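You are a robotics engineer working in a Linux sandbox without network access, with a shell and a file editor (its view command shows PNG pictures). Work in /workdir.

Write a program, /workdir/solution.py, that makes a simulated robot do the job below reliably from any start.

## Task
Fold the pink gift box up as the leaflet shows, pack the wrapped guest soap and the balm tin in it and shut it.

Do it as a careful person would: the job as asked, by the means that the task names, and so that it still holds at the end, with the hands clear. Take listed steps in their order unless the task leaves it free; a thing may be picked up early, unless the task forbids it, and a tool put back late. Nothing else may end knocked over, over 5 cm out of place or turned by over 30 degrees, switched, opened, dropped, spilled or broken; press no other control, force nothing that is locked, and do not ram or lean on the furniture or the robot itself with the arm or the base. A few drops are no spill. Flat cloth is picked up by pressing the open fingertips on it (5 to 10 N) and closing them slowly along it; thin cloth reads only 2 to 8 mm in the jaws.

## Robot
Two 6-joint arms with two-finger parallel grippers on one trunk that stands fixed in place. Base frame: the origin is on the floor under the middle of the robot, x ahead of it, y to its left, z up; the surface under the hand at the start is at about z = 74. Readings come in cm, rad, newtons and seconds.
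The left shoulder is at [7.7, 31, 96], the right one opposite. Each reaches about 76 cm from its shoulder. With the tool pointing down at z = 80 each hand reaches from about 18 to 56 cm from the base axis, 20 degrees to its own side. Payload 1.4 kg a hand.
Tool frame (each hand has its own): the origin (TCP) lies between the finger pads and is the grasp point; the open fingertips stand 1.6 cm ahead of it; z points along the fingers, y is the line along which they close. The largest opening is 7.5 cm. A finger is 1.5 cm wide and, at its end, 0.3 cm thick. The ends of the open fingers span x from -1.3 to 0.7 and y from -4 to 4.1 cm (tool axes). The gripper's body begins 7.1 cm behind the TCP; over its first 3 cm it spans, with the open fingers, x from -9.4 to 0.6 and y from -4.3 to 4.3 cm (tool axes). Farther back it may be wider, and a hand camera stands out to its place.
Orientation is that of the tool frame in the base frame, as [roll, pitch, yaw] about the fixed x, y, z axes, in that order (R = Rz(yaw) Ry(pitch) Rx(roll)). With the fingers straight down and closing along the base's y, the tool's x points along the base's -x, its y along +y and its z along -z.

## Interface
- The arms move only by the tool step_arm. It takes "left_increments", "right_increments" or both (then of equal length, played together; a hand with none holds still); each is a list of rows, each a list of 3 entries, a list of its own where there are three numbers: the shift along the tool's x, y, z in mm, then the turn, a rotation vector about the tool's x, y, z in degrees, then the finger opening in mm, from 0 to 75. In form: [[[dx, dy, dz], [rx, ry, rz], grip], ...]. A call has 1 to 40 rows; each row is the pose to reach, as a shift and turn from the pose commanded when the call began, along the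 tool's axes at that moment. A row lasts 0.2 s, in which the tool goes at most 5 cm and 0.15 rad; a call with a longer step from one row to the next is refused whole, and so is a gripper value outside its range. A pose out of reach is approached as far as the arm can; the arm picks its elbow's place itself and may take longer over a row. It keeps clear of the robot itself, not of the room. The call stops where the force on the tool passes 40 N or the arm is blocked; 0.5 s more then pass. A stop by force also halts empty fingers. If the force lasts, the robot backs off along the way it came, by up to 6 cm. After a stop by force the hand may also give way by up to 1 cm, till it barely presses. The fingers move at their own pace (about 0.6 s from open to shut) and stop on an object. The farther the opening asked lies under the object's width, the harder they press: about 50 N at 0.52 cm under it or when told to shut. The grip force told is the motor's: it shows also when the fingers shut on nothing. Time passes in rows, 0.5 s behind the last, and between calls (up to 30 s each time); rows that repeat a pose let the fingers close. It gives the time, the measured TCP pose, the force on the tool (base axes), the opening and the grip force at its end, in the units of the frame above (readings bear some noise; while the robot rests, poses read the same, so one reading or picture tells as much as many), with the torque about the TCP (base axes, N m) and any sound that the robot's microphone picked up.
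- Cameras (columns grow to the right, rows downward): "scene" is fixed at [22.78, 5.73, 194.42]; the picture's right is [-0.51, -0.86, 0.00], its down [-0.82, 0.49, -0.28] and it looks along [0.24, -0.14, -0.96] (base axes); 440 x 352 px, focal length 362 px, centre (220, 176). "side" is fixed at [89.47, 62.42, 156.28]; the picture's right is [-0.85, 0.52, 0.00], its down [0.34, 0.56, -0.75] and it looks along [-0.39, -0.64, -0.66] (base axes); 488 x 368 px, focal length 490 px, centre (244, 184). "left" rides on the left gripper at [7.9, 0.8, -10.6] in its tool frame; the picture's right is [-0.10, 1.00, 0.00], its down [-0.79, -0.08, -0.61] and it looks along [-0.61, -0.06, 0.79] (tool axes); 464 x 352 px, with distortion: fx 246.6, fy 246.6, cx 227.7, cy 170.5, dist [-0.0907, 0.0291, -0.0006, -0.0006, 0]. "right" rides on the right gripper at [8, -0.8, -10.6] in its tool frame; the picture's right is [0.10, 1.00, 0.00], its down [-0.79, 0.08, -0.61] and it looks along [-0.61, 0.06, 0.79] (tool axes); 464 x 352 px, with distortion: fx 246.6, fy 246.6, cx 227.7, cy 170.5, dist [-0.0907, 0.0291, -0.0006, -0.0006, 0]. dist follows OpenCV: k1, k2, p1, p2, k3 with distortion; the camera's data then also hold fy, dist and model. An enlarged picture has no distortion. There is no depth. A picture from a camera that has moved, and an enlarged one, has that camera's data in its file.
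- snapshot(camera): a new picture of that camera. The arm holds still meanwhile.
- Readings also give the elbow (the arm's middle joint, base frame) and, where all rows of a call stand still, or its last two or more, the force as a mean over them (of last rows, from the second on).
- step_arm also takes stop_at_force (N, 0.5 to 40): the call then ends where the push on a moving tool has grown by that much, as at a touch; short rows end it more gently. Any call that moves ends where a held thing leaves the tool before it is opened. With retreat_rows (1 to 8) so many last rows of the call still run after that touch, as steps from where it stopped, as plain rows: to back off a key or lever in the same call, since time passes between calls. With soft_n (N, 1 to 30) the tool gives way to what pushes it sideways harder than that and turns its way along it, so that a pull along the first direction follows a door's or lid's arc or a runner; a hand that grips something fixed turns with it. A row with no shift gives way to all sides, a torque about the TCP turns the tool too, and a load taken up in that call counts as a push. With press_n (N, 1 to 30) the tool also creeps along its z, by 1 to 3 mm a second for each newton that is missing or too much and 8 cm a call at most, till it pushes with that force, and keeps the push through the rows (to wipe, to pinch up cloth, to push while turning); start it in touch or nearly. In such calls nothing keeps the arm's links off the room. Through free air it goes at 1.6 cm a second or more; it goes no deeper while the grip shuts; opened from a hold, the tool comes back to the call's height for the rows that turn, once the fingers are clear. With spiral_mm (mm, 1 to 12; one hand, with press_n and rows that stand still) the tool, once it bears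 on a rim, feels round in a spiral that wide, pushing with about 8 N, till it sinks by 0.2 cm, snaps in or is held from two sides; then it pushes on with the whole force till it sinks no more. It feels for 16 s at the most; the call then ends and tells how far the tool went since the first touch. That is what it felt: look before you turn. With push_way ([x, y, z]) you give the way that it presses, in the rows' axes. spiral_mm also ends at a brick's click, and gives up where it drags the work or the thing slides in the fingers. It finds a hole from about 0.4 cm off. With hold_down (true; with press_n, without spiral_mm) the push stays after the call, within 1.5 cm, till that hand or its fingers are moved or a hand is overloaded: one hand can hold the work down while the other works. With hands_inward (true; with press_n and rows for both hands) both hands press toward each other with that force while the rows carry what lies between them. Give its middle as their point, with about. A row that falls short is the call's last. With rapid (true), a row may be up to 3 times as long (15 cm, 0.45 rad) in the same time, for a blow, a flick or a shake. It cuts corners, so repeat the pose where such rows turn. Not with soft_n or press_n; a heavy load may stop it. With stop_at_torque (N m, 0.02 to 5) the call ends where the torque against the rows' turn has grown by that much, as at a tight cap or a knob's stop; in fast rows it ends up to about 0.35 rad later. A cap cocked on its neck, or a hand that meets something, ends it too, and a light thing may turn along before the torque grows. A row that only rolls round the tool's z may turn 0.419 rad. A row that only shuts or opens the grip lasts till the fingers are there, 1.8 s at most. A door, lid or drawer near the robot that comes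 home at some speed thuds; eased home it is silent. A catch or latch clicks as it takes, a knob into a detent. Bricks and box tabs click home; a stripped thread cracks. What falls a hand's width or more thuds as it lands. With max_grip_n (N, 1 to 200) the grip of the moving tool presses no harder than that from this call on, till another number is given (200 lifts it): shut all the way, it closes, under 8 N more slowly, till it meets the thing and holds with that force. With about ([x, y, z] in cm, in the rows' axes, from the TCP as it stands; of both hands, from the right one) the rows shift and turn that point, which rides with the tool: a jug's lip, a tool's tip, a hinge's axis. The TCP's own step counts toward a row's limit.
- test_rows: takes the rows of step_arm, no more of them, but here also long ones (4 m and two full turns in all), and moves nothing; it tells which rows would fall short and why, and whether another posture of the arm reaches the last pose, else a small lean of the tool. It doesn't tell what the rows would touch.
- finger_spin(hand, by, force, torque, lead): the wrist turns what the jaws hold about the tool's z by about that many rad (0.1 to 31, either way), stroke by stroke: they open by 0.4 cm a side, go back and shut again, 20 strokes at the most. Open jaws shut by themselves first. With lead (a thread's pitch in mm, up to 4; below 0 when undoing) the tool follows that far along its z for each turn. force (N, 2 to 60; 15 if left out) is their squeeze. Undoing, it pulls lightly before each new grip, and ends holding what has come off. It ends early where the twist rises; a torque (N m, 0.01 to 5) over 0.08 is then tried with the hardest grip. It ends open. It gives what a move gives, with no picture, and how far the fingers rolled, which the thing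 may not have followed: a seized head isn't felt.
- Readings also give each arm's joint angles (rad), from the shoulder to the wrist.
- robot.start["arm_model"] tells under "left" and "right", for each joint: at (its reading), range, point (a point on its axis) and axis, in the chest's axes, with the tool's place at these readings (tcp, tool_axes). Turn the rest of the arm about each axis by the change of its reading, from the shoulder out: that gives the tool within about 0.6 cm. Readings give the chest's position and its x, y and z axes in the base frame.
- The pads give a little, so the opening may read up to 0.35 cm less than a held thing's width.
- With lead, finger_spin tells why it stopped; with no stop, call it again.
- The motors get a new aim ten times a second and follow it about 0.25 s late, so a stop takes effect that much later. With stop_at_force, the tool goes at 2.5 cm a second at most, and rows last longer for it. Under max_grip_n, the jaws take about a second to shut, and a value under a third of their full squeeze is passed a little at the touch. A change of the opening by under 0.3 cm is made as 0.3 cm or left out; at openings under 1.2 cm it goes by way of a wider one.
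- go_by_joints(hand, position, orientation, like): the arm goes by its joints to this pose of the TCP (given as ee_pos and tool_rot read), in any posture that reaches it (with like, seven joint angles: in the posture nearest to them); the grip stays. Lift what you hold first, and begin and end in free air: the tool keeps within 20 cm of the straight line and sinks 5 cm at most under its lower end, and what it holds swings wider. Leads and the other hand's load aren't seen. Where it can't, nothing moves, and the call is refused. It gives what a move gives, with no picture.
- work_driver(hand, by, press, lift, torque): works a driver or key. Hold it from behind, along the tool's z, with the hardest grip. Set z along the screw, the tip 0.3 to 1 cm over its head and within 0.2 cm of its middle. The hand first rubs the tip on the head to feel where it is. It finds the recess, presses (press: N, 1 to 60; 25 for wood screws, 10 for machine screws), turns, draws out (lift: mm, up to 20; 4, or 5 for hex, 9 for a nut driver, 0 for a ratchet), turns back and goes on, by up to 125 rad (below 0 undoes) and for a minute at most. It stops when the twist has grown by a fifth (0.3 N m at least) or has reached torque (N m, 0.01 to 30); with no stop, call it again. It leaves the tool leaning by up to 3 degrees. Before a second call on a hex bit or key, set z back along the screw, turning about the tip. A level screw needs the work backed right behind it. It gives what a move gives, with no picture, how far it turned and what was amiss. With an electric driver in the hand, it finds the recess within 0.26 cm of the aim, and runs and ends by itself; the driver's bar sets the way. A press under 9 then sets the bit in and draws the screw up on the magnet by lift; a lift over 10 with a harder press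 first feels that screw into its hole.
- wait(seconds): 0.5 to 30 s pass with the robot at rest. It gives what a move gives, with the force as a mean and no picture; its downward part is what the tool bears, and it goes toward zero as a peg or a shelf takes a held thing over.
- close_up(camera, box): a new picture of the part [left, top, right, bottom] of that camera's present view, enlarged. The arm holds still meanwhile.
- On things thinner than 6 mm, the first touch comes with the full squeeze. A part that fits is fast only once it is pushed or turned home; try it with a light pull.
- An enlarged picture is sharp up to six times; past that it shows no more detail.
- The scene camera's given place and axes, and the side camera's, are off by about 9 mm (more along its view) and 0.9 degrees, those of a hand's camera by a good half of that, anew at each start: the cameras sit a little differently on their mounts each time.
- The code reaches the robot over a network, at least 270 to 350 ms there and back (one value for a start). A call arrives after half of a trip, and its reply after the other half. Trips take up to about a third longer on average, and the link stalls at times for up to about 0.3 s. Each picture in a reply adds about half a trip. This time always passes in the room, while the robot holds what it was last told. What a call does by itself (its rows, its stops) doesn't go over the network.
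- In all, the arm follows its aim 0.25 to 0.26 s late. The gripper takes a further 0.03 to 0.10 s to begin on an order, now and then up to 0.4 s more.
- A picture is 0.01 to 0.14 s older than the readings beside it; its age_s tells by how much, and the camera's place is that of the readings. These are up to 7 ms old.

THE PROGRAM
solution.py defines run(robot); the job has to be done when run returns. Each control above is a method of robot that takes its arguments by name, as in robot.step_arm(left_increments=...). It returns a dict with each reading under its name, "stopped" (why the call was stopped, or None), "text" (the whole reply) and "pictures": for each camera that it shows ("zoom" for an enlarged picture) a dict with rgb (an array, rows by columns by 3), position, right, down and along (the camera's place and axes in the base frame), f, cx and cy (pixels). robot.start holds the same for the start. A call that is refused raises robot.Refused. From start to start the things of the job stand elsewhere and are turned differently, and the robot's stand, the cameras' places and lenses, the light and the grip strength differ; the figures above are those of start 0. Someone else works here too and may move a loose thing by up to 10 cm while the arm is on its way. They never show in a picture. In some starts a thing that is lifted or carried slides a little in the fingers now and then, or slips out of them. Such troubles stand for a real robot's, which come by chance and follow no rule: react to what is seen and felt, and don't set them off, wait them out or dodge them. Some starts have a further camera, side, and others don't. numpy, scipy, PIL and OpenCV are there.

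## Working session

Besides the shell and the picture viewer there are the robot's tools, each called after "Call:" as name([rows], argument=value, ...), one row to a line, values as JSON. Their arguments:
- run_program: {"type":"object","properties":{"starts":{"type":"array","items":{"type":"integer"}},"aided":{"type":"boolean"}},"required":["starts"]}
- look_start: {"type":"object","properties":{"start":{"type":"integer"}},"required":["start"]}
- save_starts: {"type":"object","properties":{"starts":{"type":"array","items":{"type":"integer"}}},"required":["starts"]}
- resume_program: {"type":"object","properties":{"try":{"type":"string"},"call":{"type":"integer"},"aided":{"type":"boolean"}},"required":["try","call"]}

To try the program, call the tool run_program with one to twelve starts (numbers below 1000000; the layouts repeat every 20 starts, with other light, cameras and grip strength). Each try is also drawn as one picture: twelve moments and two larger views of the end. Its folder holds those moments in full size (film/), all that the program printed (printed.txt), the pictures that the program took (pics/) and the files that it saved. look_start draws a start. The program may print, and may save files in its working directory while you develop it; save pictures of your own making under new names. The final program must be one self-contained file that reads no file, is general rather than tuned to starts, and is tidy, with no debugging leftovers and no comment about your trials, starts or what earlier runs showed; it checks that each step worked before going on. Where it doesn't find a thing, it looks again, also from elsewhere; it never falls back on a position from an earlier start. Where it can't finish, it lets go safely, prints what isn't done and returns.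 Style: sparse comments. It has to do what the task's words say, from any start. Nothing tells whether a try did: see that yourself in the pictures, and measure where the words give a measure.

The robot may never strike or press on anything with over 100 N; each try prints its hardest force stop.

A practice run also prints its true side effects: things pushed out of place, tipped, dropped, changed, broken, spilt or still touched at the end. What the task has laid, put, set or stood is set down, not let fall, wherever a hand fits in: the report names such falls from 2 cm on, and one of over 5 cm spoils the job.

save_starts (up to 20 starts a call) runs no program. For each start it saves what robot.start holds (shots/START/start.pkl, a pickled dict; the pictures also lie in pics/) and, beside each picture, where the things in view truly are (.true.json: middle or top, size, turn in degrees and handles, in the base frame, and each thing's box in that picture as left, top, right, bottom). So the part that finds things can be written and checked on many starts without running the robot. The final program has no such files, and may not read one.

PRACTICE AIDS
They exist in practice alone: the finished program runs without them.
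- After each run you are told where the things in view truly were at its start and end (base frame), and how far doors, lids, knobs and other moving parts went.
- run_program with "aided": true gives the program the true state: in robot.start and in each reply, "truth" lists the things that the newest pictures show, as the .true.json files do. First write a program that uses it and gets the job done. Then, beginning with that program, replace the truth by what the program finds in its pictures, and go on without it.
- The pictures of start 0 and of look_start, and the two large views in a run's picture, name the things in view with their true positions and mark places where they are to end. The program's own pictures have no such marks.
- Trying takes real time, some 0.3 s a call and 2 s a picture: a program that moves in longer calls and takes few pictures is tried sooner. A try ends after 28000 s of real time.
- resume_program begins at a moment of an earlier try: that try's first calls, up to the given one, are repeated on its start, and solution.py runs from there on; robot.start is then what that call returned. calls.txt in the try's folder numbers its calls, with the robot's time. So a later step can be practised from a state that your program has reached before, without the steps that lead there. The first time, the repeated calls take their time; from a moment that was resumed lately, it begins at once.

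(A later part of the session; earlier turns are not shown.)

```bash
cd /workdir; cat src/70_job.py
```

```text
# ---------------------------------------------------------------- handling the box


def paced(poses, grips, paces):
    """Steps along a row of poses, at a pace for each leg."""
    time = np.cumsum([0] + [row_count(A, B, pace, 7) + 1e-6 for A, B, pace in zip(poses, poses[1:], paces)])
    marks = np.interp(np.linspace(0, time[-1], int(time[-1]) + 2)[1:], time, np.arange(len(time))) - 1e-9
    return [Step(blend(poses[int(m)], poses[int(m) + 1], m % 1), grips[int(m) + 1]) for m in marks]


class Task:
    """A hand's ways, and where, how hard and during how many of them the other hand holds the box down."""

    def __init__(self, worker, ways, spots=None, held=None, force=17.0):
        self.worker, self.ways, self.spots, self.held, self.force = worker, ways, spots, held, force


class Bench:
    """Knows the state of the box, moves it about and works on it with both hands."""

    def __init__(self, rig, blank, table):
        self.rig, self.table, self.holds, self.failures = rig, table, {}, 0
        self.state = self.seen = {**dict.fromkeys(NAMES[1:], 0.0), **blank}
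        self.left, self.right = rig.arms
        self.left.table = self.right.table = table

    def hand(self, k):
        return self.left if k > 0 else self.right

    def expect(self, **changes):
        self.state = {**self.state, **changes}

    def at(self, place):
        return {**self.state, **dict(zip(PLACE, place))}

    def in_the_way(self, arm):
        other = self.rig.other(arm)
        return swept(other, [other.step])

    def go(self, arm, goal):
        """Takes a hand through the air to a step."""
        for margin in 0.5, 1.5, 2.5:
            grip, others = min(arm.step.grip, goal.grip), self.in_the_way(arm) + (0, 0, 0, margin)
            leave, across, arrive = route(arm, arm.step, goal, grip, self.state, others)
            grips = [arm.step.grip] * len(leave) + [grip] * (len(across) - 1) + [goal.grip] * 2
            rows = paced(leave + across + arrive[:1], grips, [1.2] * (len(leave) - 1) + [3.2] * (len(across) + 1))
            if self.rig.play({arm: rows + rows[-1:] * 2}, free=True) and self.settle(arm, arrive[1:], goal):
                return
        raise Trouble('the %s arm could not get where it was sent' % arm.name)

    def has_route(self, arm, goal, other_step):
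        try:
            return bool(route(arm, arm.step, goal, 0, self.state, swept(self.rig.other(arm), [other_step]) + (0, 0, 0, 0.5)))
        except Trouble:
            return False

    def settle(self, arm, poses, goal):
        for _ in range(3):
            if not poses and norm((arm.now() - goal.pose)[:3, 3]) < 0.3:
                break
            if not self.rig.move({arm: [Step(T, goal.grip) for T in poses or [goal.pose]]}, pace=1.2, free=True):
                return False
            poses = []
        return True

    def rest(self, *arms):
        for arm in arms:
            goal = self.rig.rest_pose(arm)
            if norm(goal.pose - arm.step.pose) > 1:
                self.go(arm, goal)

    def go_first(self, arm, goal):
        """Takes a hand to a step, where need be after the other hand has made way."""
        if robot_room(arm, goal.pose[None], goal.grip, self.in_the_way(arm))[2] < 0.6:
            self.rest(self.rig.other(arm))
        self.go(arm, goal)

    def overhead(self, margin):
        points = np.concatenate(panel_corners(self.state) + panel_corners(self.seen))
        centre = (points.min(0) + points.max(0)) / 2
        return self.rig.look_down(centre, margin + 1.8 * norm(points - centre, axis=1).max())

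    def track(self, views, free):
        """The state that the views show, and the share of the card that it does not explain."""
        tracker = Tracker(views, self.seen, self.state, free, self.table)
        state = tracker.run()
        return state, tracker.misfit(state)

    def loose(self):
        """The panels that may have moved since they were last seen."""
        return NAMES[1:]

    def observe(self):
        """Looks at the box from above and from both sides."""
        for margin, most in (25, 0.07), (70, 0.07), (40, 0.1), (70, 0.2):
            free = [name for name in self.loose() if abs(self.state[name] - self.seen[name]) > 8]
            glimpse, misfit = self.track([self.overhead(margin)], free)
            if misfit < most or margin > 25:
                place = {key: glimpse[key] for key in PLACE}
                self.state, self.seen = {**self.state, **place}, {**self.seen, **place}
            points = np.concatenate(panel_corners(self.state) + panel_corners(self.seen))
            watching = []
            for arm in 2 * sorted(self.rig.arms, key=lambda arm: -arm.step.pose[2, 3]):
                if arm not in watching:
                    try:
                        self.watch(arm, points, -60 * arm.side)
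                        watching.append(arm)
                    except Trouble:
                        self.back_off()
            state, misfit = self.track([self.overhead(10), *map(self.rig.look, watching)], self.loose())
            if misfit < most and (abs(place_of(state) - place_of(self.state)) < (6, 6, 25)).all():
                self.state = self.seen = state
                return
        raise Trouble('the box was not seen clearly')

    def watch(self, arm, points, heading, slope=42):
        self.go(arm, watch_step(arm, points, self.state, self.in_the_way(arm), self.rig.scene_pose[:3, 3], heading, slope))

    def has_moved(self, least=0.6):
        """Whether the box is seen from above to have left its place, which is then brought up to date."""
        state, _ = self.track([self.overhead(20)], ['lid'] if self.state['back'] > 50 else [])
        if (abs(place_of(state) - place_of(self.state)) < least * np.array([1, 1, 4])).all():
            return False
        self.state = self.seen = state
        return True

    def confirm(self):
        if self.has_moved():
            raise Trouble('the box has moved')

    def footing(self, places):
        """The room that the box leaves at each place to other things, to the robot and to the table's edge."""
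        points = rim_points(self.at((0, 0, 0)))[::5] - TABLE * UP
        axes = np.array([box_axes(self.at(place)) for place in places])
        points, floor = spread(axes, points), spread(axes, OUTLINES[0])
        return np.min([self.table.gap(points, 1.0).min(1) / 3, (points[..., 0].min(1) - 9) / 3,
                       block_gap(points, BEAM).min(1) / 2, (1 - self.table.outside(TOP, floor).max(1)) / 3], 0)

    def passage(self, ways):
        """The strain of these rows of places, also where the turn lags behind."""
        turn = ways[..., 2] - self.state['yaw']
        late = ways - np.clip(turn, -16, 16)[..., None] * UP
        room = self.footing(np.concatenate([ways, late], 1).reshape(-1, 3)).reshape(len(ways), -1)
        return strain(room.T - min(0, room[:, 0].max(), room[:, ways.shape[1] - 1].max()))

    def between(self, place):
        """States on a way to a place that bows away from other things."""
        now = place_of(self.state)
        t = np.linspace(0, 1, 5 + int(abs(place[2] - now[2]) / 15))[:, None]
        bows = cuboid((0, -3, 3, -6), (0, -3, 3, -6, -9), (0,))
        ways = now + t * (place - now) + np.sin(np.pi * t) * bows[:, None]
        return [self.at(p) for p in ways[np.argmin(self.passage(ways) + 0.02 * np.sum(bows ** 2, 1))]]

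    def drag(self, place):
        """Slides the blank toward a place with a fingertip of each hand."""
        now = place_of(self.state)
        legs = np.ceil(abs(place[2] - now[2]) / 52)
        if legs > 1:
            stops = cuboid(range(28, 46, 2), range(-30, -5, 3), (now[2] + (place[2] - now[2]) / legs,))
            ways = np.concatenate([np.linspace(now, stops, 7, axis=1), np.linspace(stops, place, 5, axis=1)[:, 1:]], 1)
            place = stops[np.argmin(self.passage(ways) + 0.02 * np.sum((stops[:, :2] - (38, -21)) ** 2, 1))]
        states = self.between(place + (0, 0, np.clip(place[2] - now[2], -9, 9)))
        spots = np.array([(0, 19), (0, -19), (0, 12), (0, -12), (0, 0), (-9, 11), (-9, -11), (-9, 0),
                          (9, 11), (9, -11), (9, 0), (18, 4), (18, -4), (26, 0)])
        spots = spots[spots[:, 0] <= (0 if self.state['back'] > 5 else 30)]
        spots = spots[spots[:, 0] >= (0 if self.state['front'] > 5 else -30)]
        tracks = np.array([apply(box_axes(state), np.c_[spots, np.zeros(len(spots))]) for state in states])
        overhang = np.maximum(0, 2 + self.table.outside(TOP, tracks).max(0))
        awkward = [np.maximum(0, norm(tracks - arm.shoulder, axis=-1).max(0) - 60) + np.maximum(0, 27 - tracks[..., 0].min(0))
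                   + 3 * overhang for arm in self.rig.arms]
        apart = tracks[:, :, None] - tracks[:, None]
        score = (2 * np.minimum(norm(apart[0], axis=-1), 26) + np.minimum(apart[..., 1].min(0), 16)
                 - 3 * (awkward[0][:, None] + awkward[1]))
        score += np.random.default_rng(self.failures).normal(0, 2 * self.failures, score.shape)
        best = (-np.inf, None)
        for rank, pair in enumerate(np.argsort(-score, axis=None)[:24]):
            paths, others, least = {}, None, np.inf
            for arm, i in zip(self.rig.arms, np.unravel_index(pair, score.shape)):
                paths[arm], room = choose(arm, drag_ways(states, spots[i]), others)
                others, least = swept(arm, paths[arm][::2]), min(least, room.min())
            if least > best[0]:
                least -= not self.has_route(self.right, paths[self.right][0], paths[self.left][0])
            best = max(best, (least, paths), key=lambda option: option[0])
            if best[0] > 0.75 - 0.02 * rank:
                break
        self.go_first(self.left, best[1][self.left][0])
        self.go(self.right, best[1][self.right][0])
        self.confirm()
        self.state = self.at(place)
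        self.must(best[1], pace=1.0)

    def carry(self, place):
        """Slides the box toward a place by its front wall, as far as one grip will do."""
        states = self.between(place)
        states[1:] = [{**state, 'front': 90} for state in states[1:]]
        poses = np.array([np.concatenate([wall_grips(state, v) for v in (-4, 0, 4)]) for state in states])
        options = []
        for arm in self.rig.arms:
            room = np.array([rooms(arm, p, 2.5, [state]) for p, state in zip(poses, states)])
            room = np.minimum.accumulate(np.minimum(room, rooms(arm, off_wall(states[0]) @ poses[0], 2.5, states[:1])))
            worth = np.arange(len(states))[:, None] / len(states) - 3 * strain(room.transpose(1, 0, 2))
            n, i = np.unravel_index(np.argmax(worth[1:]), worth[1:].shape)
            options.append((worth[n + 1, i], arm, poses[:n + 2, i]))
        _, arm, poses = max(options, key=lambda option: option[0])
        self.rest(self.rig.other(arm))
        self.go(arm, Step(off_wall(self.state) @ poses[0], 2.5))
        self.confirm()
        self.must({arm: [Step(poses[0], 2.5)]}, pace=1.0)
        self.must({arm: [Step(poses[0], 0)]}, hold=4)
        self.state = states[len(poses) - 1]
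        self.must({arm: [Step(T) for T in poses]}, pace=1.2, turn=4, hold=2)
        self.must({arm: [*[Step(poses[-1], 2.5)] * 4, Step(off_wall(self.state) @ poses[-1])]})

    def plan(self, task):
        """The worker's steps, the holder's step and the room that they leave."""
        steps, room = choose(task.worker, task.ways)
        if task.spots is None:
            return steps, None, room
        states = sorted((way.states[0] for way in task.ways[:task.held]), key=lambda state: sum(state.values()))
        states = list({tuple(round(state[name] / 25) for name in NAMES[1:]): state for state in states}.values())
        holder, pinch = self.rig.other(task.worker), np.ndim(task.spots) == 1
        way, options = (pinch_way if pinch else hold_way)(states, task.spots, task.force), []
        for turn in range(5):
            if turn == 3:
                (hold,), _ = choose(holder, [way])
            if turn:
                steps, room = choose(task.worker, task.ways, swept(holder, [hold]), task.held)
            others = swept(task.worker, steps[:task.held])
            (hold,), hold_room = choose(holder, [way if pinch or turn % 3 == 0 else varied(way, hold.pose)], others)
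            options.append((steps, hold, np.r_[room, hold_room]))
            if hold_room.min() > (0.8 if turn < 2 else 0.3):
                break
        return min(options, key=lambda option: strain(option[2].min(0)))

    def ease(self, tasks, place):
        """The least room that the tasks have with the box at a place."""
        return min((self.plan(task)[2] + (0, 0, 0.25, 0.5)).min() for task in tasks(self.at(place)))

    def station(self, tasks, usual, shunned):
        """A place near the usual one, and not near the shunned ones, at which the tasks have room; and that room."""
        def nearness(place):
            return np.exp(-np.sum(((places - place) / (3, 4, 14)) ** 2, 1))

        offsets = cuboid(range(-8, 9, 2), range(-12, 13, 3), range(-36, 37, 12))
        places = usual + offsets
        cost = 0.12 * np.sum((offsets / (4, 6, 14)) ** 2, 1) + strain(self.footing(places)[None]) + 9 * sum(map(nearness, shunned))
        keep = np.argsort(cost)[:220]
        places, cost = places[keep], cost[keep]
        moves = np.array([box_axes(self.at(place)) for place in places]) @ inv(box_axes(self.at(places[0])))
        for task in tasks(self.at(places[0])):
            steps = self.plan(task)[0][::3]
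            room = robot_room(task.worker, (moves[:, None] @ [step.pose for step in steps]).reshape(-1, 4, 4), 4.0, None)
            cost += 0.3 * strain(room.reshape(3, len(places), -1).min(2))
        best = (-np.inf, None)
        for attempt in range(20):
            place = places[np.argmin(cost)]
            room = min(self.ease(tasks, place), self.footing([place])[0])
            best = max(best, (room - 0.02 * norm((place - usual) / (4, 6, 14)), place), key=lambda option: option[0])
            if room > 0.6 or attempt > 5 and best[0] > 0.28:
                break
            cost += nearness(place) * (1 + 100 * (places == place).all(1))
        return best

    def bring(self, tasks, usual):
        """Moves the box till the tasks have room; where they keep failing, it is moved elsewhere."""
        goal, close, shunned = None, 0, [place_of(self.state)] * (self.failures in (3, 5))
        for moves in range(9):
            now = place_of(self.state)
            room = self.ease(tasks, now) if abs(now[2] - usual[2]) < 42 and (moves or not shunned) else -9
            if room > 0.5 and (abs(now - usual) < (9, 13, 12)).all():
                return
            if goal is not None:
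                close += sum((abs(now - goal) < near).all() for near in ((2.5, 2.5, 8), (0.8, 1, 3)))
            if goal is None or close > 1 and room < min(0.1, best - 0.3):
                shunned += [goal] * (goal is not None)
                (best, goal), close = self.station(tasks, np.array(usual, float), shunned), 0
            turn = abs(now[2] - goal[2])
            if room > best - 0.15 and turn < 20 or room > 0.5 and turn < 9 or close > 1:
                return
            (self.carry if self.state['front'] > 50 else self.drag)(goal)
            self.observe()
        raise Trouble('the box could not be moved into reach')

    def must(self, paths, **options):
        """Moves the hands; card that slips out from between the fingers is no reason to stop."""
        for _ in range(3):
            if self.rig.move(paths, **options):
                return
            if 'left the tool' not in self.rig.stopped or 'max_grip_n' in options:
                break
            paths = {arm: path[-1:] for arm, path in paths.items()}
        raise Trouble('a move was cut short')

    def begin(self, task):
        """Plans a task, brings both hands to it and holds the box down; returns the worker's steps."""
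        holder = self.rig.other(task.worker)
        steps, hold, _ = self.plan(task)
        if np.ndim(task.spots) == 2:
            path = [Step(shift(z=2.5) @ hold.pose, 0), Step(hold.pose), hold]
            self.leave = [Step(hold.pose), Step(shift(*1.5 * (UP - hold.pose[:3, 2])) @ hold.pose)]
        else:
            T = on_panel(self.state, 'front', 0, 0) @ inv(on_panel({**self.state, 'front': UPRIGHT}, 'front', 0, 0)) @ hold.pose
            hold.grip = 0
            path = [Step(off_wall(self.state) @ T, 2.5), Step(T), *[Step(T, 0)] * 4, Step(hold.pose), hold]
            self.leave = [Step(hold.pose), *[Step(hold.pose, 2)] * 3, Step(shift(z=3.6) @ hold.pose)]
        self.go_first(holder, path[0])
        self.confirm()
        self.holds = {holder: hold}
        self.must({holder: path[1:]}, pace=0.8)
        if np.ndim(task.spots) == 1:
            self.expect(front=UPRIGHT)
        elif hold.pose[2, 3] > TABLE + 3 and norm((holder.now() - hold.pose)[:3, 3]) > 1.8:
            raise Trouble('the finger slid off the wall')
        before = box_axes(self.state)
        if self.has_moved(0.3):
            steps = [step.placed(box_axes(self.state) @ inv(before)) for step in steps]
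            if norm((box_axes(self.state) - before) * (15, 15, 0, 1)) > 4:
                raise Trouble('the box has moved')
        self.go(task.worker, steps[0])
        return steps[1:]

    def follow(self, worker, steps, pace=0.8, feel=False):
        """Plays the worker's steps, and takes them back if it is held up; with feel, its push grows where it lags."""
        scale, trail = 1.0, [Step(worker.now(), worker.step.grip)]
        for step in steps:
            step = Step(step.pose, step.grip, scale * step.force, scale * step.torque)
            level = step.force * (1, 1, 0)
            brace = -level * max(0, 1 - 4 / (norm(level) + 1e-6))
            paths = {holder: [hold.push(brace, hold.pose[:3, 3])] for holder, hold in self.holds.items()}
            try:
                self.must({worker: [step], **paths}, pace=pace, hold=0)
                lag = (step.pose - worker.now())[:3, 3]
                if norm(lag) > 4.5 or worker.width > step.grip + 1.5:
                    raise Trouble('the %s hand was held up' % worker.name)
            except Trouble:
                self.state = {**self.seen, **{key: self.state[key] for key in PLACE}}
                self.rig.move({worker: [Step(worker.now(), worker.width + 0.2)] + trail[::-1]}, pace=pace)
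                raise
            trail.append(Step(worker.now(), max(step.grip, worker.width)))
            if feel and norm(step.force) > 1:
                way = step.force / norm(step.force)
                lead = (worker.told(step.pose, step.force, step.torque) - worker.told(step.pose, 0 * UP, 0 * UP))[:3, 3]
                scale = np.clip(scale + 0.5 * (lag @ way) / max(lead @ way, 1.5), 0.6, 1.4)

    def let_go(self):
        for holder in self.holds:
            self.must({holder: self.leave})
        self.holds = {}

    def work(self, task, feel=False, **result):
        steps = self.begin(task)
        self.expect(**result)
        self.follow(task.worker, steps, feel=feel)
        self.let_go()

    def back_off(self):
        """Takes both hands clear after a motion was cut short."""
        for holder in self.holds:
            self.rig.move({holder: self.leave})
        self.holds = {}
        for arm in self.rig.arms:
            grip = min(arm.width + 1.2, 7.5) if arm.width > arm.step.grip + 0.15 else arm.step.grip
            self.rig.play({arm: [Step(arm.now(), grip)] * 4})
            path = way_out(arm, arm.now(), grip, self.state, self.in_the_way(arm))
            self.rig.move({arm: [Step(T) for T in path]}, pace=1.0, hold=2, free=True)
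```

```bash
cd /workdir; cat src/80_steps.py; cat src/90_run.py
```

```text
# ---------------------------------------------------------------- the job

STATIONS = {'back': (39, -15, -100), 'front': (41, -13, -62), 'sides': (38, -21, 0), 'gifts': (36, -6, 0), 'lid': (40, -14, 0)}
SLANTS = (4.0, 2.5, 5.5)
SIDE_PARTS = ('outer', 'top', 'inner', 'front ear', 'back ear')


def far_grips(k):
    return -k * np.array([2, 4, 6])


class Job(Bench):
    def __init__(self, rig, blank, table):
        super().__init__(rig, blank, table)
        self.done, self.tries = set(), Counter()
        self.gifts = {gift.name: gift for gift in (Gift('tin', (5, 5, 1.8), (-0.3, -3.9), range(0, 360, 20)),
                                                   Gift('soap', (7, 4.5, 2), (-0.3, 2.9), (0, 180)))}

    def loose(self):
        locked = [side for side in 'LR' if 'top' + side in self.done]
        fast = ['front', 'back'] * bool(locked) + [part + side for part in SIDE_PARTS for side in locked]
        return [name for name in NAMES[1:] if name not in fast]

    def next_step(self):
        """The first step that the box still needs, as a method and what it works on."""
        s = self.state
        if s['back'] < 25 and self.tries['pull_free', 'blank'] < 2 and self.table.outside(CLOTH, rim_points(s)).min() < -0.75:
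            return self.pull_free, 'blank'
        if max(s[name] for name in NAMES if 'ear' in name) < 40:
            for wall in 'back', 'front':
                if s[wall] > 72:
                    self.done.add(wall)
                if s[wall] < 25:
                    return self.raise_wall, wall
                if s[wall] < 55 or wall not in self.done:
                    return self.crease_wall, wall
        for side in 'LR':
            for ear in 'front ear' + side, 'back ear' + side:
                if s[ear] < 68 and s['outer' + side] < 25:
                    return self.fold_ear, ear
        for side in 'LR':
            if s['outer' + side] < 25:
                return self.raise_side, 'outer' + side
            if s['top' + side] + s['inner' + side] < 150:
                return self.roll_side, 'inner' + side
            if 'top' + side not in self.done:
                return (self.lock_side, 'top' + side) if 'inner' + side in self.done else (self.pinch_side, 'inner' + side)
        for name in self.gifts:
            if name not in self.done:
                return self.pack, name
        if s['lid'] < 30:
            for wing in 'wingL', 'wingR':
                if s[wing] < 78:
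                    return self.fold_wing, wing
            return self.lower_lid, 'lid'
        if s['tuck'] < 38:
            return self.crease_tuck, 'tuck'
        if s['lid'] < 68 and s['tuck'] < 88:
            return self.tuck_in, 'tuck'
        if s['lid'] < 88 or 'lid' not in self.done:
            return self.press_lid, 'lid'

    def run(self):
        while self.next_step():
            step, name = self.next_step()
            self.failures = self.tries[step.__name__, name]
            self.tries[step.__name__, name] += 1
            if self.failures >= (10 if name in self.gifts else 7):
                raise Trouble('%s (%s) did not work' % (step.__name__.replace('_', ' '), name))
            try:
                step(name)
            except FAULTS as trouble:
                print('Trying again:', trouble)
                self.back_off()
            self.observe()

    def remaining(self):
        parts = ['folding the box'] * (not {'topL', 'topR'} <= self.done)
        parts += ['packing the ' + name for name in self.gifts if name not in self.done]
        return ', '.join(parts + ['shutting the lid'])

    def withdraw(self):
        """Takes both hands clear of the box."""
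        for _ in range(2):
            try:
                return self.rest(*self.rig.arms)
            except FAULTS:
                self.back_off()

    def ready(self, task, station):
        """Moves the box where a task has room; returns the task."""
        self.bring(lambda state: [task(state)], STATIONS[station])
        return task(self.state)

    def pull_free(self, _):
        """Draws the blank out from under a cloth, whose edge the other hand pushes back a little."""
        rim = rim_points(self.state)
        depth = -self.table.outside(CLOTH, rim)
        middle = rim[depth > 0].mean(0)
        away = (box_axes(self.state)[:3, 3] - middle) * (1, 1, 0)
        away /= norm(away)
        worker = self.hand(away[1])
        fender = self.rig.other(worker)
        poses = any_turn(middle + (2 - self.table.outside(CLOTH, middle)) * away + 0.8 * UP)[STEEP]
        (beside,), _ = choose(fender, [Way(poses, [self.state])])
        above, against = (Step(shift(*move) @ beside.pose, 0) for move in (3 * UP, -min(depth.max() + 2.7, 5.5) * away))
        states = [self.at(place_of(self.state) + t * (depth.max() + 4) * away) for t in (0, 0.3, 0.6, 1)]
        steps, _ = max((choose(worker, drag_ways(states, (u, 0), 15), swept(fender, [above, against])) for u in (0, 4, 9)),
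                       key=lambda option: min(option[1].min(), 0.8))
        self.go_first(fender, above)
        self.go(worker, steps[0])
        self.confirm()
        self.holds, self.leave = {fender: against}, [beside, above]
        self.must({worker: steps[1:3]}, pace=0.8)
        self.must({fender: [beside, beside, against]}, pace=0.5, hold=2)
        self.state = states[-1]
        self.must({worker: steps[3:]}, pace=0.8)
        self.let_go()

    def wall_tasks(self, state, name):
        """The tasks that raise the back or the front wall and crease it."""
        state = {**state, 'back': min(state['back'], 80)}
        k = 1 if state['yaw'] < 0 else -1
        if name == 'back':
            worker, v = self.right, 0
            near, clear = floor_spots((0, -2, -3.5), (0,)), floor_spots((-3.2, -3.9), (-4, -1, 2))
        else:
            worker, v = self.hand(k), 2.5 * k
            near, clear = floor_spots((-2, 0, 2), (-2 * k, -3.5 * k)), floor_spots((1, 2.5), (-2 * k, -4 * k))
        over, flat = wall_ways({**state, name: state[name] if state[name] > 25 else 45}, name, 1.2 * v)
        crease = Task(worker, over + flat, clear, len(over), 13)
        if state[name] > 25:
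            return [crease]
        return [Task(worker, raise_ways(state, name, v, SLANTS[self.failures % 3]), near), crease]

    def raise_wall(self, name):
        self.bring(lambda state: self.wall_tasks(state, name), STATIONS[name])
        self.work(self.wall_tasks(self.state, name)[0], **{name: 45})

    def raise_side(self, name):
        k, slant = side_of(name), SLANTS[self.failures % 3]
        spots = floor_spots((-2, 0), (-2 * k, -5 * k))
        self.work(self.ready(lambda s: Task(self.hand(k), raise_ways(s, name, 0, slant), spots), 'sides'), **{name: 45})

    def crease_wall(self, name):
        """Presses a raised wall nearly flat, so that it stays upright."""
        task = self.ready(lambda state: self.wall_tasks(state, name)[-1], name)
        steps = self.begin(task)
        self.expect(**{name: 141})
        self.follow(task.worker, steps[:task.held - 1], feel=True)
        self.let_go()
        self.rest(self.rig.other(task.worker))
        self.follow(task.worker, steps[task.held - 1:task.held])
        if name == 'back' and self.state['lid'] > -3:
            self.lean_lid(self.rig.other(task.worker))
        self.expect(**{name: 88})
        self.follow(task.worker, steps[task.held:])

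    def lean_lid(self, arm):
        self.expect(back=150)
        steps, _ = choose(arm, lean_ways(self.state, 0), self.in_the_way(arm))
        self.go(arm, steps[0])
        self.expect(lid=-6)
        self.follow(arm, steps[1:])
        self.rest(arm)

    def fold_ear(self, name):
        k = side_of(name)

        def task(state):
            if 'front' in name:
                return Task(self.hand(k), ear_ways({**state, 'front': UPRIGHT}, name), far_grips(k), force=14)
            return Task(self.hand(k), ear_ways(state, name), floor_spots((-3, 0), (0, -2 * k)), force=22)

        self.work(self.ready(task, 'sides'), True, **{name: 85})

    def roll_side(self, name):
        """Rolls a raised side over its ears and eases its tabs into the slots; the first side needs the walls stood up."""
        k, first = side_of(name), not self.done & {'topL', 'topR'}

        def task(state):
            before = upright_ways({**state, 'front': 90}, k) if first else []
            return Task(self.hand(k), before + roll_ways({**state, 'front': 90, 'back': 90}, k), far_grips(k), force=14)

        task = self.ready(task, 'sides')
        worker, steps = task.worker, self.begin(task)
        if first:
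            count = len(upright_ways(self.state, k)) - 1
            self.follow(worker, steps[:count], 0.6)
            self.expect(front=90, back=90)
            self.go(worker, steps[count])
            steps = steps[count + 1:]
        self.expect(**{part + name[-1]: 90 for part in SIDE_PARTS})
        self.follow(worker, steps, 0.6)
        self.squeeze(worker, steps[-1].pose, name)

    def squeeze(self, arm, T, name):
        """Pinches a rolled wall shut, eases off and draws it down, so that its tabs go into the slots."""
        self.rig.heard, shut = '', 0
        for _ in range(7):
            self.rig.play({arm: [Step(T, 0)] * 6}, max_grip_n=200)
            self.rig.play({arm: [Step(T, 0, -3 * UP)] * 5}, max_grip_n=10)
            if arm.squeeze > 20:
                self.rig.play({arm: [Step(T, 0)] * 2 + [Step(T, 1.3)] * 3}, max_grip_n=200)
                continue
            shut += arm.width < 1.05
            for force in (5, 8, 11) if shut else (5,):
                if 'click' not in self.rig.heard:
                    self.rig.play({arm: [Step(T, 0, -force * UP)] * 5}, max_grip_n=4)
            if shut > 2 or 'click' in self.rig.heard:
                break
        self.rig.play({arm: [Step(T, 0, -4 * UP), *[Step(T, 2.8, -4 * UP)] * 3]}, max_grip_n=200)
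        self.done |= {name, 'tabs' + name[-1]} if 'click' in self.rig.heard else {name}
        self.must({arm: [Step(shift(z=7) @ T)]})
        self.let_go()

    def pinch_side(self, name):
        k = side_of(name)
        task = self.ready(lambda s: Task(self.hand(k), [astride(s, k, 2.8, 7), astride(s, k, 2.8)], far_grips(k), force=14), 'sides')
        steps = self.begin(task)
        self.follow(task.worker, steps, 1.0)
        self.squeeze(task.worker, steps[-1].pose, name)

    def lock_side(self, name):
        """Presses a rolled wall down till its tabs click home."""
        k = side_of(name)
        worker = self.hand(k)
        (press,), _ = choose(worker, [strip_way(self.state, k)], self.in_the_way(worker))
        self.go(worker, Step(shift(z=1.5) @ press.pose, 0))
        self.confirm()
        self.rig.heard = ''
        self.must({worker: [Step(press.pose)]}, pace=0.7)
        for share in 0.2, 0.4, 0.55, 0.7, 0.85, 1.0:
            if not self.rig.move({worker: [Step(press.pose, 0, share * press.force)]}):
                break
            if norm((worker.now() - press.pose)[:3, 3]) > 1.8:
                raise Trouble('the finger slid off the wall')
        if 'click' in self.rig.heard or 'tabs' + name[-1] in self.done:
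            self.done.add(name)
            self.expect(front=90, back=90, **{part + name[-1]: 90 for part in SIDE_PARTS})
        self.done.discard('inner' + name[-1])
        self.must({worker: [Step(press.pose), Step(shift(z=3) @ press.pose)]})

    def grip_costs(self, arm, poses, gift, rises):
        """For each grip and turn, the strain of the hand at these poses and so far above them."""
        grip, each = gift.size[1] + 1, poses.reshape(-1, 4, 4)
        room = np.array([rooms(arm, shift(z=rise) @ each, grip, crowding(self.state, each[0])) for rise in rises])
        room[:, 2] = room[-1, 2]
        cost = strain(room.min(0))
        for other in self.gifts.values():
            if other is not gift and other.pose is not None:
                tips = spread(inv(other.pose) @ each, cuboid((0,), (-grip / 2, grip / 2), (0,)))
                cost += np.clip(1.6 - (abs(tips) - other.size / 2)[..., :2].max(-1).min(-1), 0, 1.6) ** 2
        return cost.reshape(poses.shape[:2])

    def spot(self, gift, views, centre, reach, cell=0.25):
        """Updates the poses of the gifts that the views show near the centre; tells whether this gift is among them."""
        for some in [views] + [[view] for view in views if len(views) > 1]:
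            found = {one: one.find(some, np.r_[centre[:2], TABLE + 0.4], reach, cell) for one in self.gifts.values()}
            sure = [one for one, (score, T) in found.items()
                    if score > 0.58 and all(score >= rival or norm((P - T)[:3, 3]) > 3.5 for rival, P in found.values())]
            if gift in sure:
                for one in sure:
                    one.pose = found[one][1]
                return True
        return False

    def search(self, gift):
        """Looks for a gift where it last was, then on the tray, on the way to the box and all round the box."""
        box = box_axes(self.state)[:3, 3]
        places = [gift.pose[:3, 3]] if gift.pose is not None else []
        places += self.table.trays + [(tray + box) / 2 for tray in self.table.trays] + [box + (0, v, 0) for v in (20, 0, -15)]
        for centre in places:
            inside = norm(centre - box) < 8
            self.watch(self.left, centre + cuboid((-9, 9), (-9, 9), (0,)), self.state['yaw'] - 30 if inside else 0, 65)
            if self.spot(gift, [self.rig.look_down(centre, 44), self.rig.look(self.left)], centre, 8 if inside else 18):
                return
            self.rest(self.right)
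        raise Trouble('the %s was not found' % gift.name)

    def stowed(self, gift):
        """Whether a gift lies about in its berth, clear of where the wings and the tuck will come."""
        u, v, _ = apply(inv(box_axes(self.state)) @ gift.pose, gift.outline).T
        astray = abs(v.mean() - gift.berth[1]) > 0.4 + 0.7 * self.tries['pack', gift.name]
        return -4.8 < u.min() and u.max() < 6 and abs(v).max() < 7.2 and not astray

    def pack(self, name):
        """Takes a gift from where it lies and sets it down in the box; then sees that all packed so far lies right."""
        gift = self.gifts[name]
        self.search(gift)
        self.transfer(gift, self.approach(gift))
        packed = [gift] + [other for other in self.gifts.values() if other.name in self.done]
        self.observe()
        for one in packed:
            self.done.discard(one.name)
            self.search(one)
            if self.stowed(one):
                self.done.add(one.name)

    def opening(self, gift):
        return gift.size[1] + 1.3 if in_box(self.state, gift.pose) else 7.2

    def approach(self, gift):
        """Brings the box into reach and a hand over a gift; returns that hand's arm."""
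        costs = {arm: GRIP_COST + self.grip_costs(arm, gift.picks(), gift, (0, 3, 6)).min(1) for arm in self.rig.arms}
        berths = {arm: self.grip_costs(arm, gift.places(self.state), gift, (0, 4, 9)).min(1).clip(0, 1.5) for arm in costs}
        arm = min(costs, key=lambda arm: (costs[arm] + berths[arm]).min() - 0.2 * arm.side)
        good = costs[arm] < costs[arm].min() + 0.6

        def tasks(state):
            ends = gift.places(state)[good], shift(z=3.5) @ gift.picks()[good]
            return [Task(arm, [Way(poses.reshape(-1, 4, 4), crowding(state, poses[0, 0]), gift.size[1] + 1)]) for poses in ends]

        if not in_box(self.state, gift.pose):
            self.bring(tasks, STATIONS['gifts'])
        self.rest(self.rig.other(arm))
        for attempt in range(4):
            before = gift.pose[:3, 3]
            self.go(arm, Step(shift(z=6) @ self.trip(arm, gift)[0], self.opening(gift)))
            if not self.spot(gift, [self.rig.look(arm)], before, 6, 0.15) and attempt < 2:
                self.search(gift)
            elif norm(gift.pose[:3, 3] - before) < 1.5:
                return arm
        raise Trouble('the %s did not stay in sight' % gift.name)

    def transfer(self, gift, arm):
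        def bear(poses, pace):
            self.must({arm: [Step(T) for T in poses]}, pace=pace, hold=2, max_grip_n=30)
            if abs(arm.width - gift.size[1]) > 0.6:
                raise Trouble('the %s was not held' % gift.name)

        self.has_moved(1.2)
        pick, path, place = self.trip(arm, gift)
        berth = inv(box_axes(self.state)) @ place
        above = Step(shift(z=3.5) @ pick, self.opening(gift))
        self.must({arm: [above]}, free=True)
        self.settle(arm, [], above)
        self.must({arm: [Step(pick)]}, pace=0.8, hold=2)
        try:
            self.must({arm: [Step(pick, 0)]}, hold=5, max_grip_n=30)
            bear([pick], 1.0)
            bear(path[:1], 0.9)
            if self.has_moved(1.2):
                path = ferry(pick, box_axes(self.state) @ berth, self.state)
            bear(path[1:], 2.5)
            self.has_moved(1.8)
            place = box_axes(self.state) @ berth
            bear([shift(z=(path[-1] - place)[2, 3]) @ place, shift(z=-0.4) @ place], 0.9)
            gift.pose = box_axes(self.state) @ shift(*gift.berth, CARD)
            self.must({arm: [Step(shift(z=-0.2) @ place, gift.size[1] + 0.9)]}, hold=4)
        except Trouble:
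            if arm.step.grip == 0 and abs(arm.width - gift.size[1]) < 0.6:
                self.put_back(arm, np.r_[[pick], path])
            raise
        finally:
            self.rig.play({arm: [arm.step]}, max_grip_n=200)
        self.must({arm: [Step(shift(z=9) @ place)]}, pace=1.2)

    def put_back(self, arm, poses):
        """Takes a gift that is still held back along its way, so that it is not let fall."""
        nearest = np.argmin(norm((poses - arm.now())[:, :3, 3], axis=1))
        self.rig.move({arm: [Step(T) for T in poses[nearest::-1]]}, pace=1.5, hold=2, max_grip_n=30)

    def trip(self, arm, gift):
        """The hand's pose to pick a gift, its poses on the way to the box and its pose to set the gift down."""
        picks, places = gift.picks(), gift.places(self.state)
        first, last = self.grip_costs(arm, picks, gift, (0, 3, 6)), self.grip_costs(arm, places, gift, (0, 4, 9))
        roll = abs(arm.joints(picks)[0][:, :, None, 5] - arm.joints(places)[0][:, None, :, 5])
        cost, options = GRIP_COST[:, None, None] + first[:, :, None] + last[:, None] + 0.05 * roll ** 2, []
        for g, i, j in zip(*np.unravel_index(np.argsort(cost, axis=None)[:25], cost.shape)):
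            path = ferry(picks[g, i], places[g, j], self.state)
            room = rooms(arm, path, gift.size[1], [self.state], self.in_the_way(arm))
            options.append((cost[g, i, j] + strain(room.min(1)), (picks[g, i], path, places[g, j])))
        return min(options, key=lambda option: option[0])[1]

    def wing_tasks(self, state, name):
        """The tasks that turn a wing part of the way and push it home."""
        k, turned = side_of(name), state[name] > 38
        ways = [twist_ways(state, name), wing_ways(state if turned else {**state, name: 50}, name)][int(turned):]
        return [Task(self.hand(k), some, k * np.array([-7, -5, -2.5, 0])) for some in ways]

    def fold_wing(self, name):
        self.bring(lambda state: self.wing_tasks(state, name), STATIONS['lid'])
        task, *more = self.wing_tasks(self.state, name)
        if not more:
            return self.work(task, True, **{name: 90})
        down, *steps = self.begin(task)
        self.follow(task.worker, [down])
        self.must({task.worker: [Step(down.pose, 0)]}, hold=4)
        if not 0.1 < task.worker.width < 0.6:
            raise Trouble('the wing was not gripped')
        self.expect(**{name: 50})
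        self.follow(task.worker, steps)
        self.let_go()

    def closing(self, state):
        """The three tasks that shut the lid."""
        return [Task(self.right, ways, rim_spots(1), force=22) for ways in (
            lower_ways(state, 3), tuck_ways({**state, 'lid': 48}, 4), tuck_in_ways({**state, 'lid': 46, 'tuck': 53}, 3))]

    def lower_lid(self, _):
        self.bring(self.closing, STATIONS['lid'])
        self.work(self.closing(self.state)[0], True, lid=48, wingL=90, wingR=90)

    def crease_tuck(self, _):
        self.work(Task(self.right, tuck_ways(self.state, 4), rim_spots(1), force=22), True, lid=46, tuck=53)

    def tuck_in(self, _):
        """Guides the tuck in; the holding hand leaves before the lid can catch it."""
        steps = self.begin(Task(self.right, tuck_in_ways(self.state, 3), rim_spots(1), force=22))
        self.expect(lid=91, tuck=88)
        self.follow(self.right, steps[:-5])
        self.let_go()
        self.follow(self.right, steps[-5:])

    def press_lid(self, name):
        steps, _ = choose(self.right, lid_ways(self.state), self.in_the_way(self.right))
        self.go(self.right, steps[0])
        self.confirm()
        self.expect(lid=91, tuck=88)
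        self.follow(self.right, steps[1:])
        self.done.add(name)


def survey(rig):
    """Calibrates the robot and maps the table; returns the blank's place and the map."""
    first = rig.look_down()
    for _ in range(4):
        rig.rest()
        blank = Calibration(rig).run()
        if blank:
            first.T = rig.scene_pose
            return blank, Table([first, rig.look_down()], blank)
        first = rig.look_down()
    raise Trouble('the flat box was not found')


def run(robot):
    rig, job = Rig(robot), None
    try:
        job = Job(rig, *survey(rig))
        job.run()
        print('The box is folded, packed and shut.')
    except (*FAULTS, robot.Refused) as trouble:
        print('Not done: %s.' % trouble, 'Still to do: %s.' % (job.remaining() if job else 'everything'))
    if job:
        job.withdraw()
```

```bash
cd /workdir; cat runs/097_start217/printed.txt; ls runs/097_start217 | head -20; wc -l runs/097_start217/calls.txt; sed -n '1,5p;200,420p' runs/097_start217/calls.txt | cut -c1-160 | head -150
```

```text
Trying again: a move was cut short
Trying again: the box has moved
Trying again: a move was cut short
Trying again: a move was cut short
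Trying again: a move was cut short
Trying again: a move was cut short
Trying again: a move was cut short
Not done: raise wall (front) did not work. Still to do: folding the box, packing the tin, packing the soap, shutting the lid.
calls.txt
film
film.png
pics
printed.txt
solution.py
487 runs/097_start217/calls.txt
1 0.2 s snapshot
2 3.2 s step_arm
3 3.5 s snapshot
4 4.5 s close_up
5 7.6 s step_arm
200 515.2 s step_arm
201 515.5 s close_up
202 524.7 s step_arm
203 526.1 s step_arm
204 526.4 s close_up
205 535.1 s step_arm
206 542.4 s step_arm
207 542.7 s close_up
208 543.2 s snapshot
209 543.7 s snapshot
210 570.2 s step_arm
211 571.7 s step_arm
212 575.3 s step_arm
213 577.4 s step_arm
214 578.6 s step_arm
215 578.9 s close_up
216 584.8 s step_arm
217 585.1 s close_up
218 589.3 s step_arm
219 590.6 s step_arm
220 595.2 s step_arm
221 595.6 s close_up
222 596.1 s snapshot
223 596.6 s snapshot
224 613.9 s step_arm
225 617.0 s step_arm
226 617.3 s close_up
227 620.9 s step_arm
228 621.2 s close_up
229 625.2 s step_arm
230 627.3 s step_arm
231 628.5 s step_arm
232 630.0 s step_arm
233 631.2 s step_arm
234 632.2 s step_arm
235 633.6 s step_arm
236 635.0 s step_arm
237 636.5 s step_arm
238 638.1 s step_arm
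239 639.3 s step_arm
240 640.8 s step_arm
241 642.2 s step_arm
242 643.4 s step_arm
243 644.5 s step_arm
244 645.7 s step_arm
245 647.4 s step_arm
246 648.8 s step_arm
247 650.2 s step_arm
248 652.0 s step_arm
249 660.9 s step_arm
250 662.3 s step_arm
251 663.9 s step_arm
252 665.6 s step_arm
253 667.6 s step_arm
254 669.3 s step_arm
255 673.5 s step_arm
256 673.8 s close_up
257 677.2 s step_arm
258 680.7 s step_arm
259 681.9 s step_arm
260 683.2 s step_arm
261 683.5 s close_up
262 684.0 s snapshot
263 684.5 s snapshot
264 718.9 s step_arm
265 720.9 s step_arm
266 722.2 s step_arm
267 730.3 s step_arm
268 733.3 s step_arm
269 734.5 s step_arm
270 734.9 s close_up
271 743.5 s step_arm
272 743.9 s close_up
273 749.1 s step_arm
274 755.0 s step_arm
275 755.3 s close_up
276 755.8 s snapshot
277 756.3 s snapshot
278 787.4 s step_arm
279 789.0 s step_arm
280 792.0 s step_arm
281 793.3 s step_arm
282 794.5 s step_arm
283 794.9 s close_up
284 796.8 s step_arm
285 798.3 s step_arm
286 799.9 s step_arm
287 804.3 s step_arm
288 804.6 s close_up
289 806.7 s step_arm
290 810.7 s step_arm
291 811.9 s step_arm
292 812.3 s close_up
293 812.8 s snapshot
294 813.3 s snapshot
295 843.8 s step_arm
296 845.2 s step_arm
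297 846.4 s step_arm
298 855.0 s step_arm
299 857.0 s step_arm
300 857.4 s close_up
301 864.8 s step_arm
302 865.1 s close_up
303 873.0 s step_arm
304 874.2 s step_arm
305 875.5 s step_arm
306 881.4 s step_arm
307 881.8 s close_up
308 882.2 s snapshot
309 882.7 s snapshot
310 910.1 s step_arm
311 912.2 s step_arm
312 916.4 s step_arm
313 919.4 s step_arm
314 919.7 s close_up
315 925.1 s step_arm
316 925.5 s close_up
317 930.3 s step_arm
318 935.9 s step_arm
319 936.3 s close_up
320 936.8 s snapshot
321 937.3 s snapshot
322 974.3 s step_arm
323 977.3 s step_arm
324 977.6 s close_up
325 981.2 s step_arm
326 981.6 s close_up
327 985.6 s step_arm
328 987.6 s step_arm
329 989.0 s step_arm
330 990.3 s step_arm
331 991.3 s step_arm
332 992.4 s step_arm
333 995.0 s step_arm
334 996.6 s step_arm
335 998.3 s step_arm
336 1002.5 s step_arm
337 1003.6 s step_arm
338 1007.6 s step_arm
339 1007.9 s close_up
340 1011.8 s step_arm
341 1013.0 s step_arm
342 1020.8 s step_arm
343 1022.1 s step_arm
344 1022.4 s close_up
```

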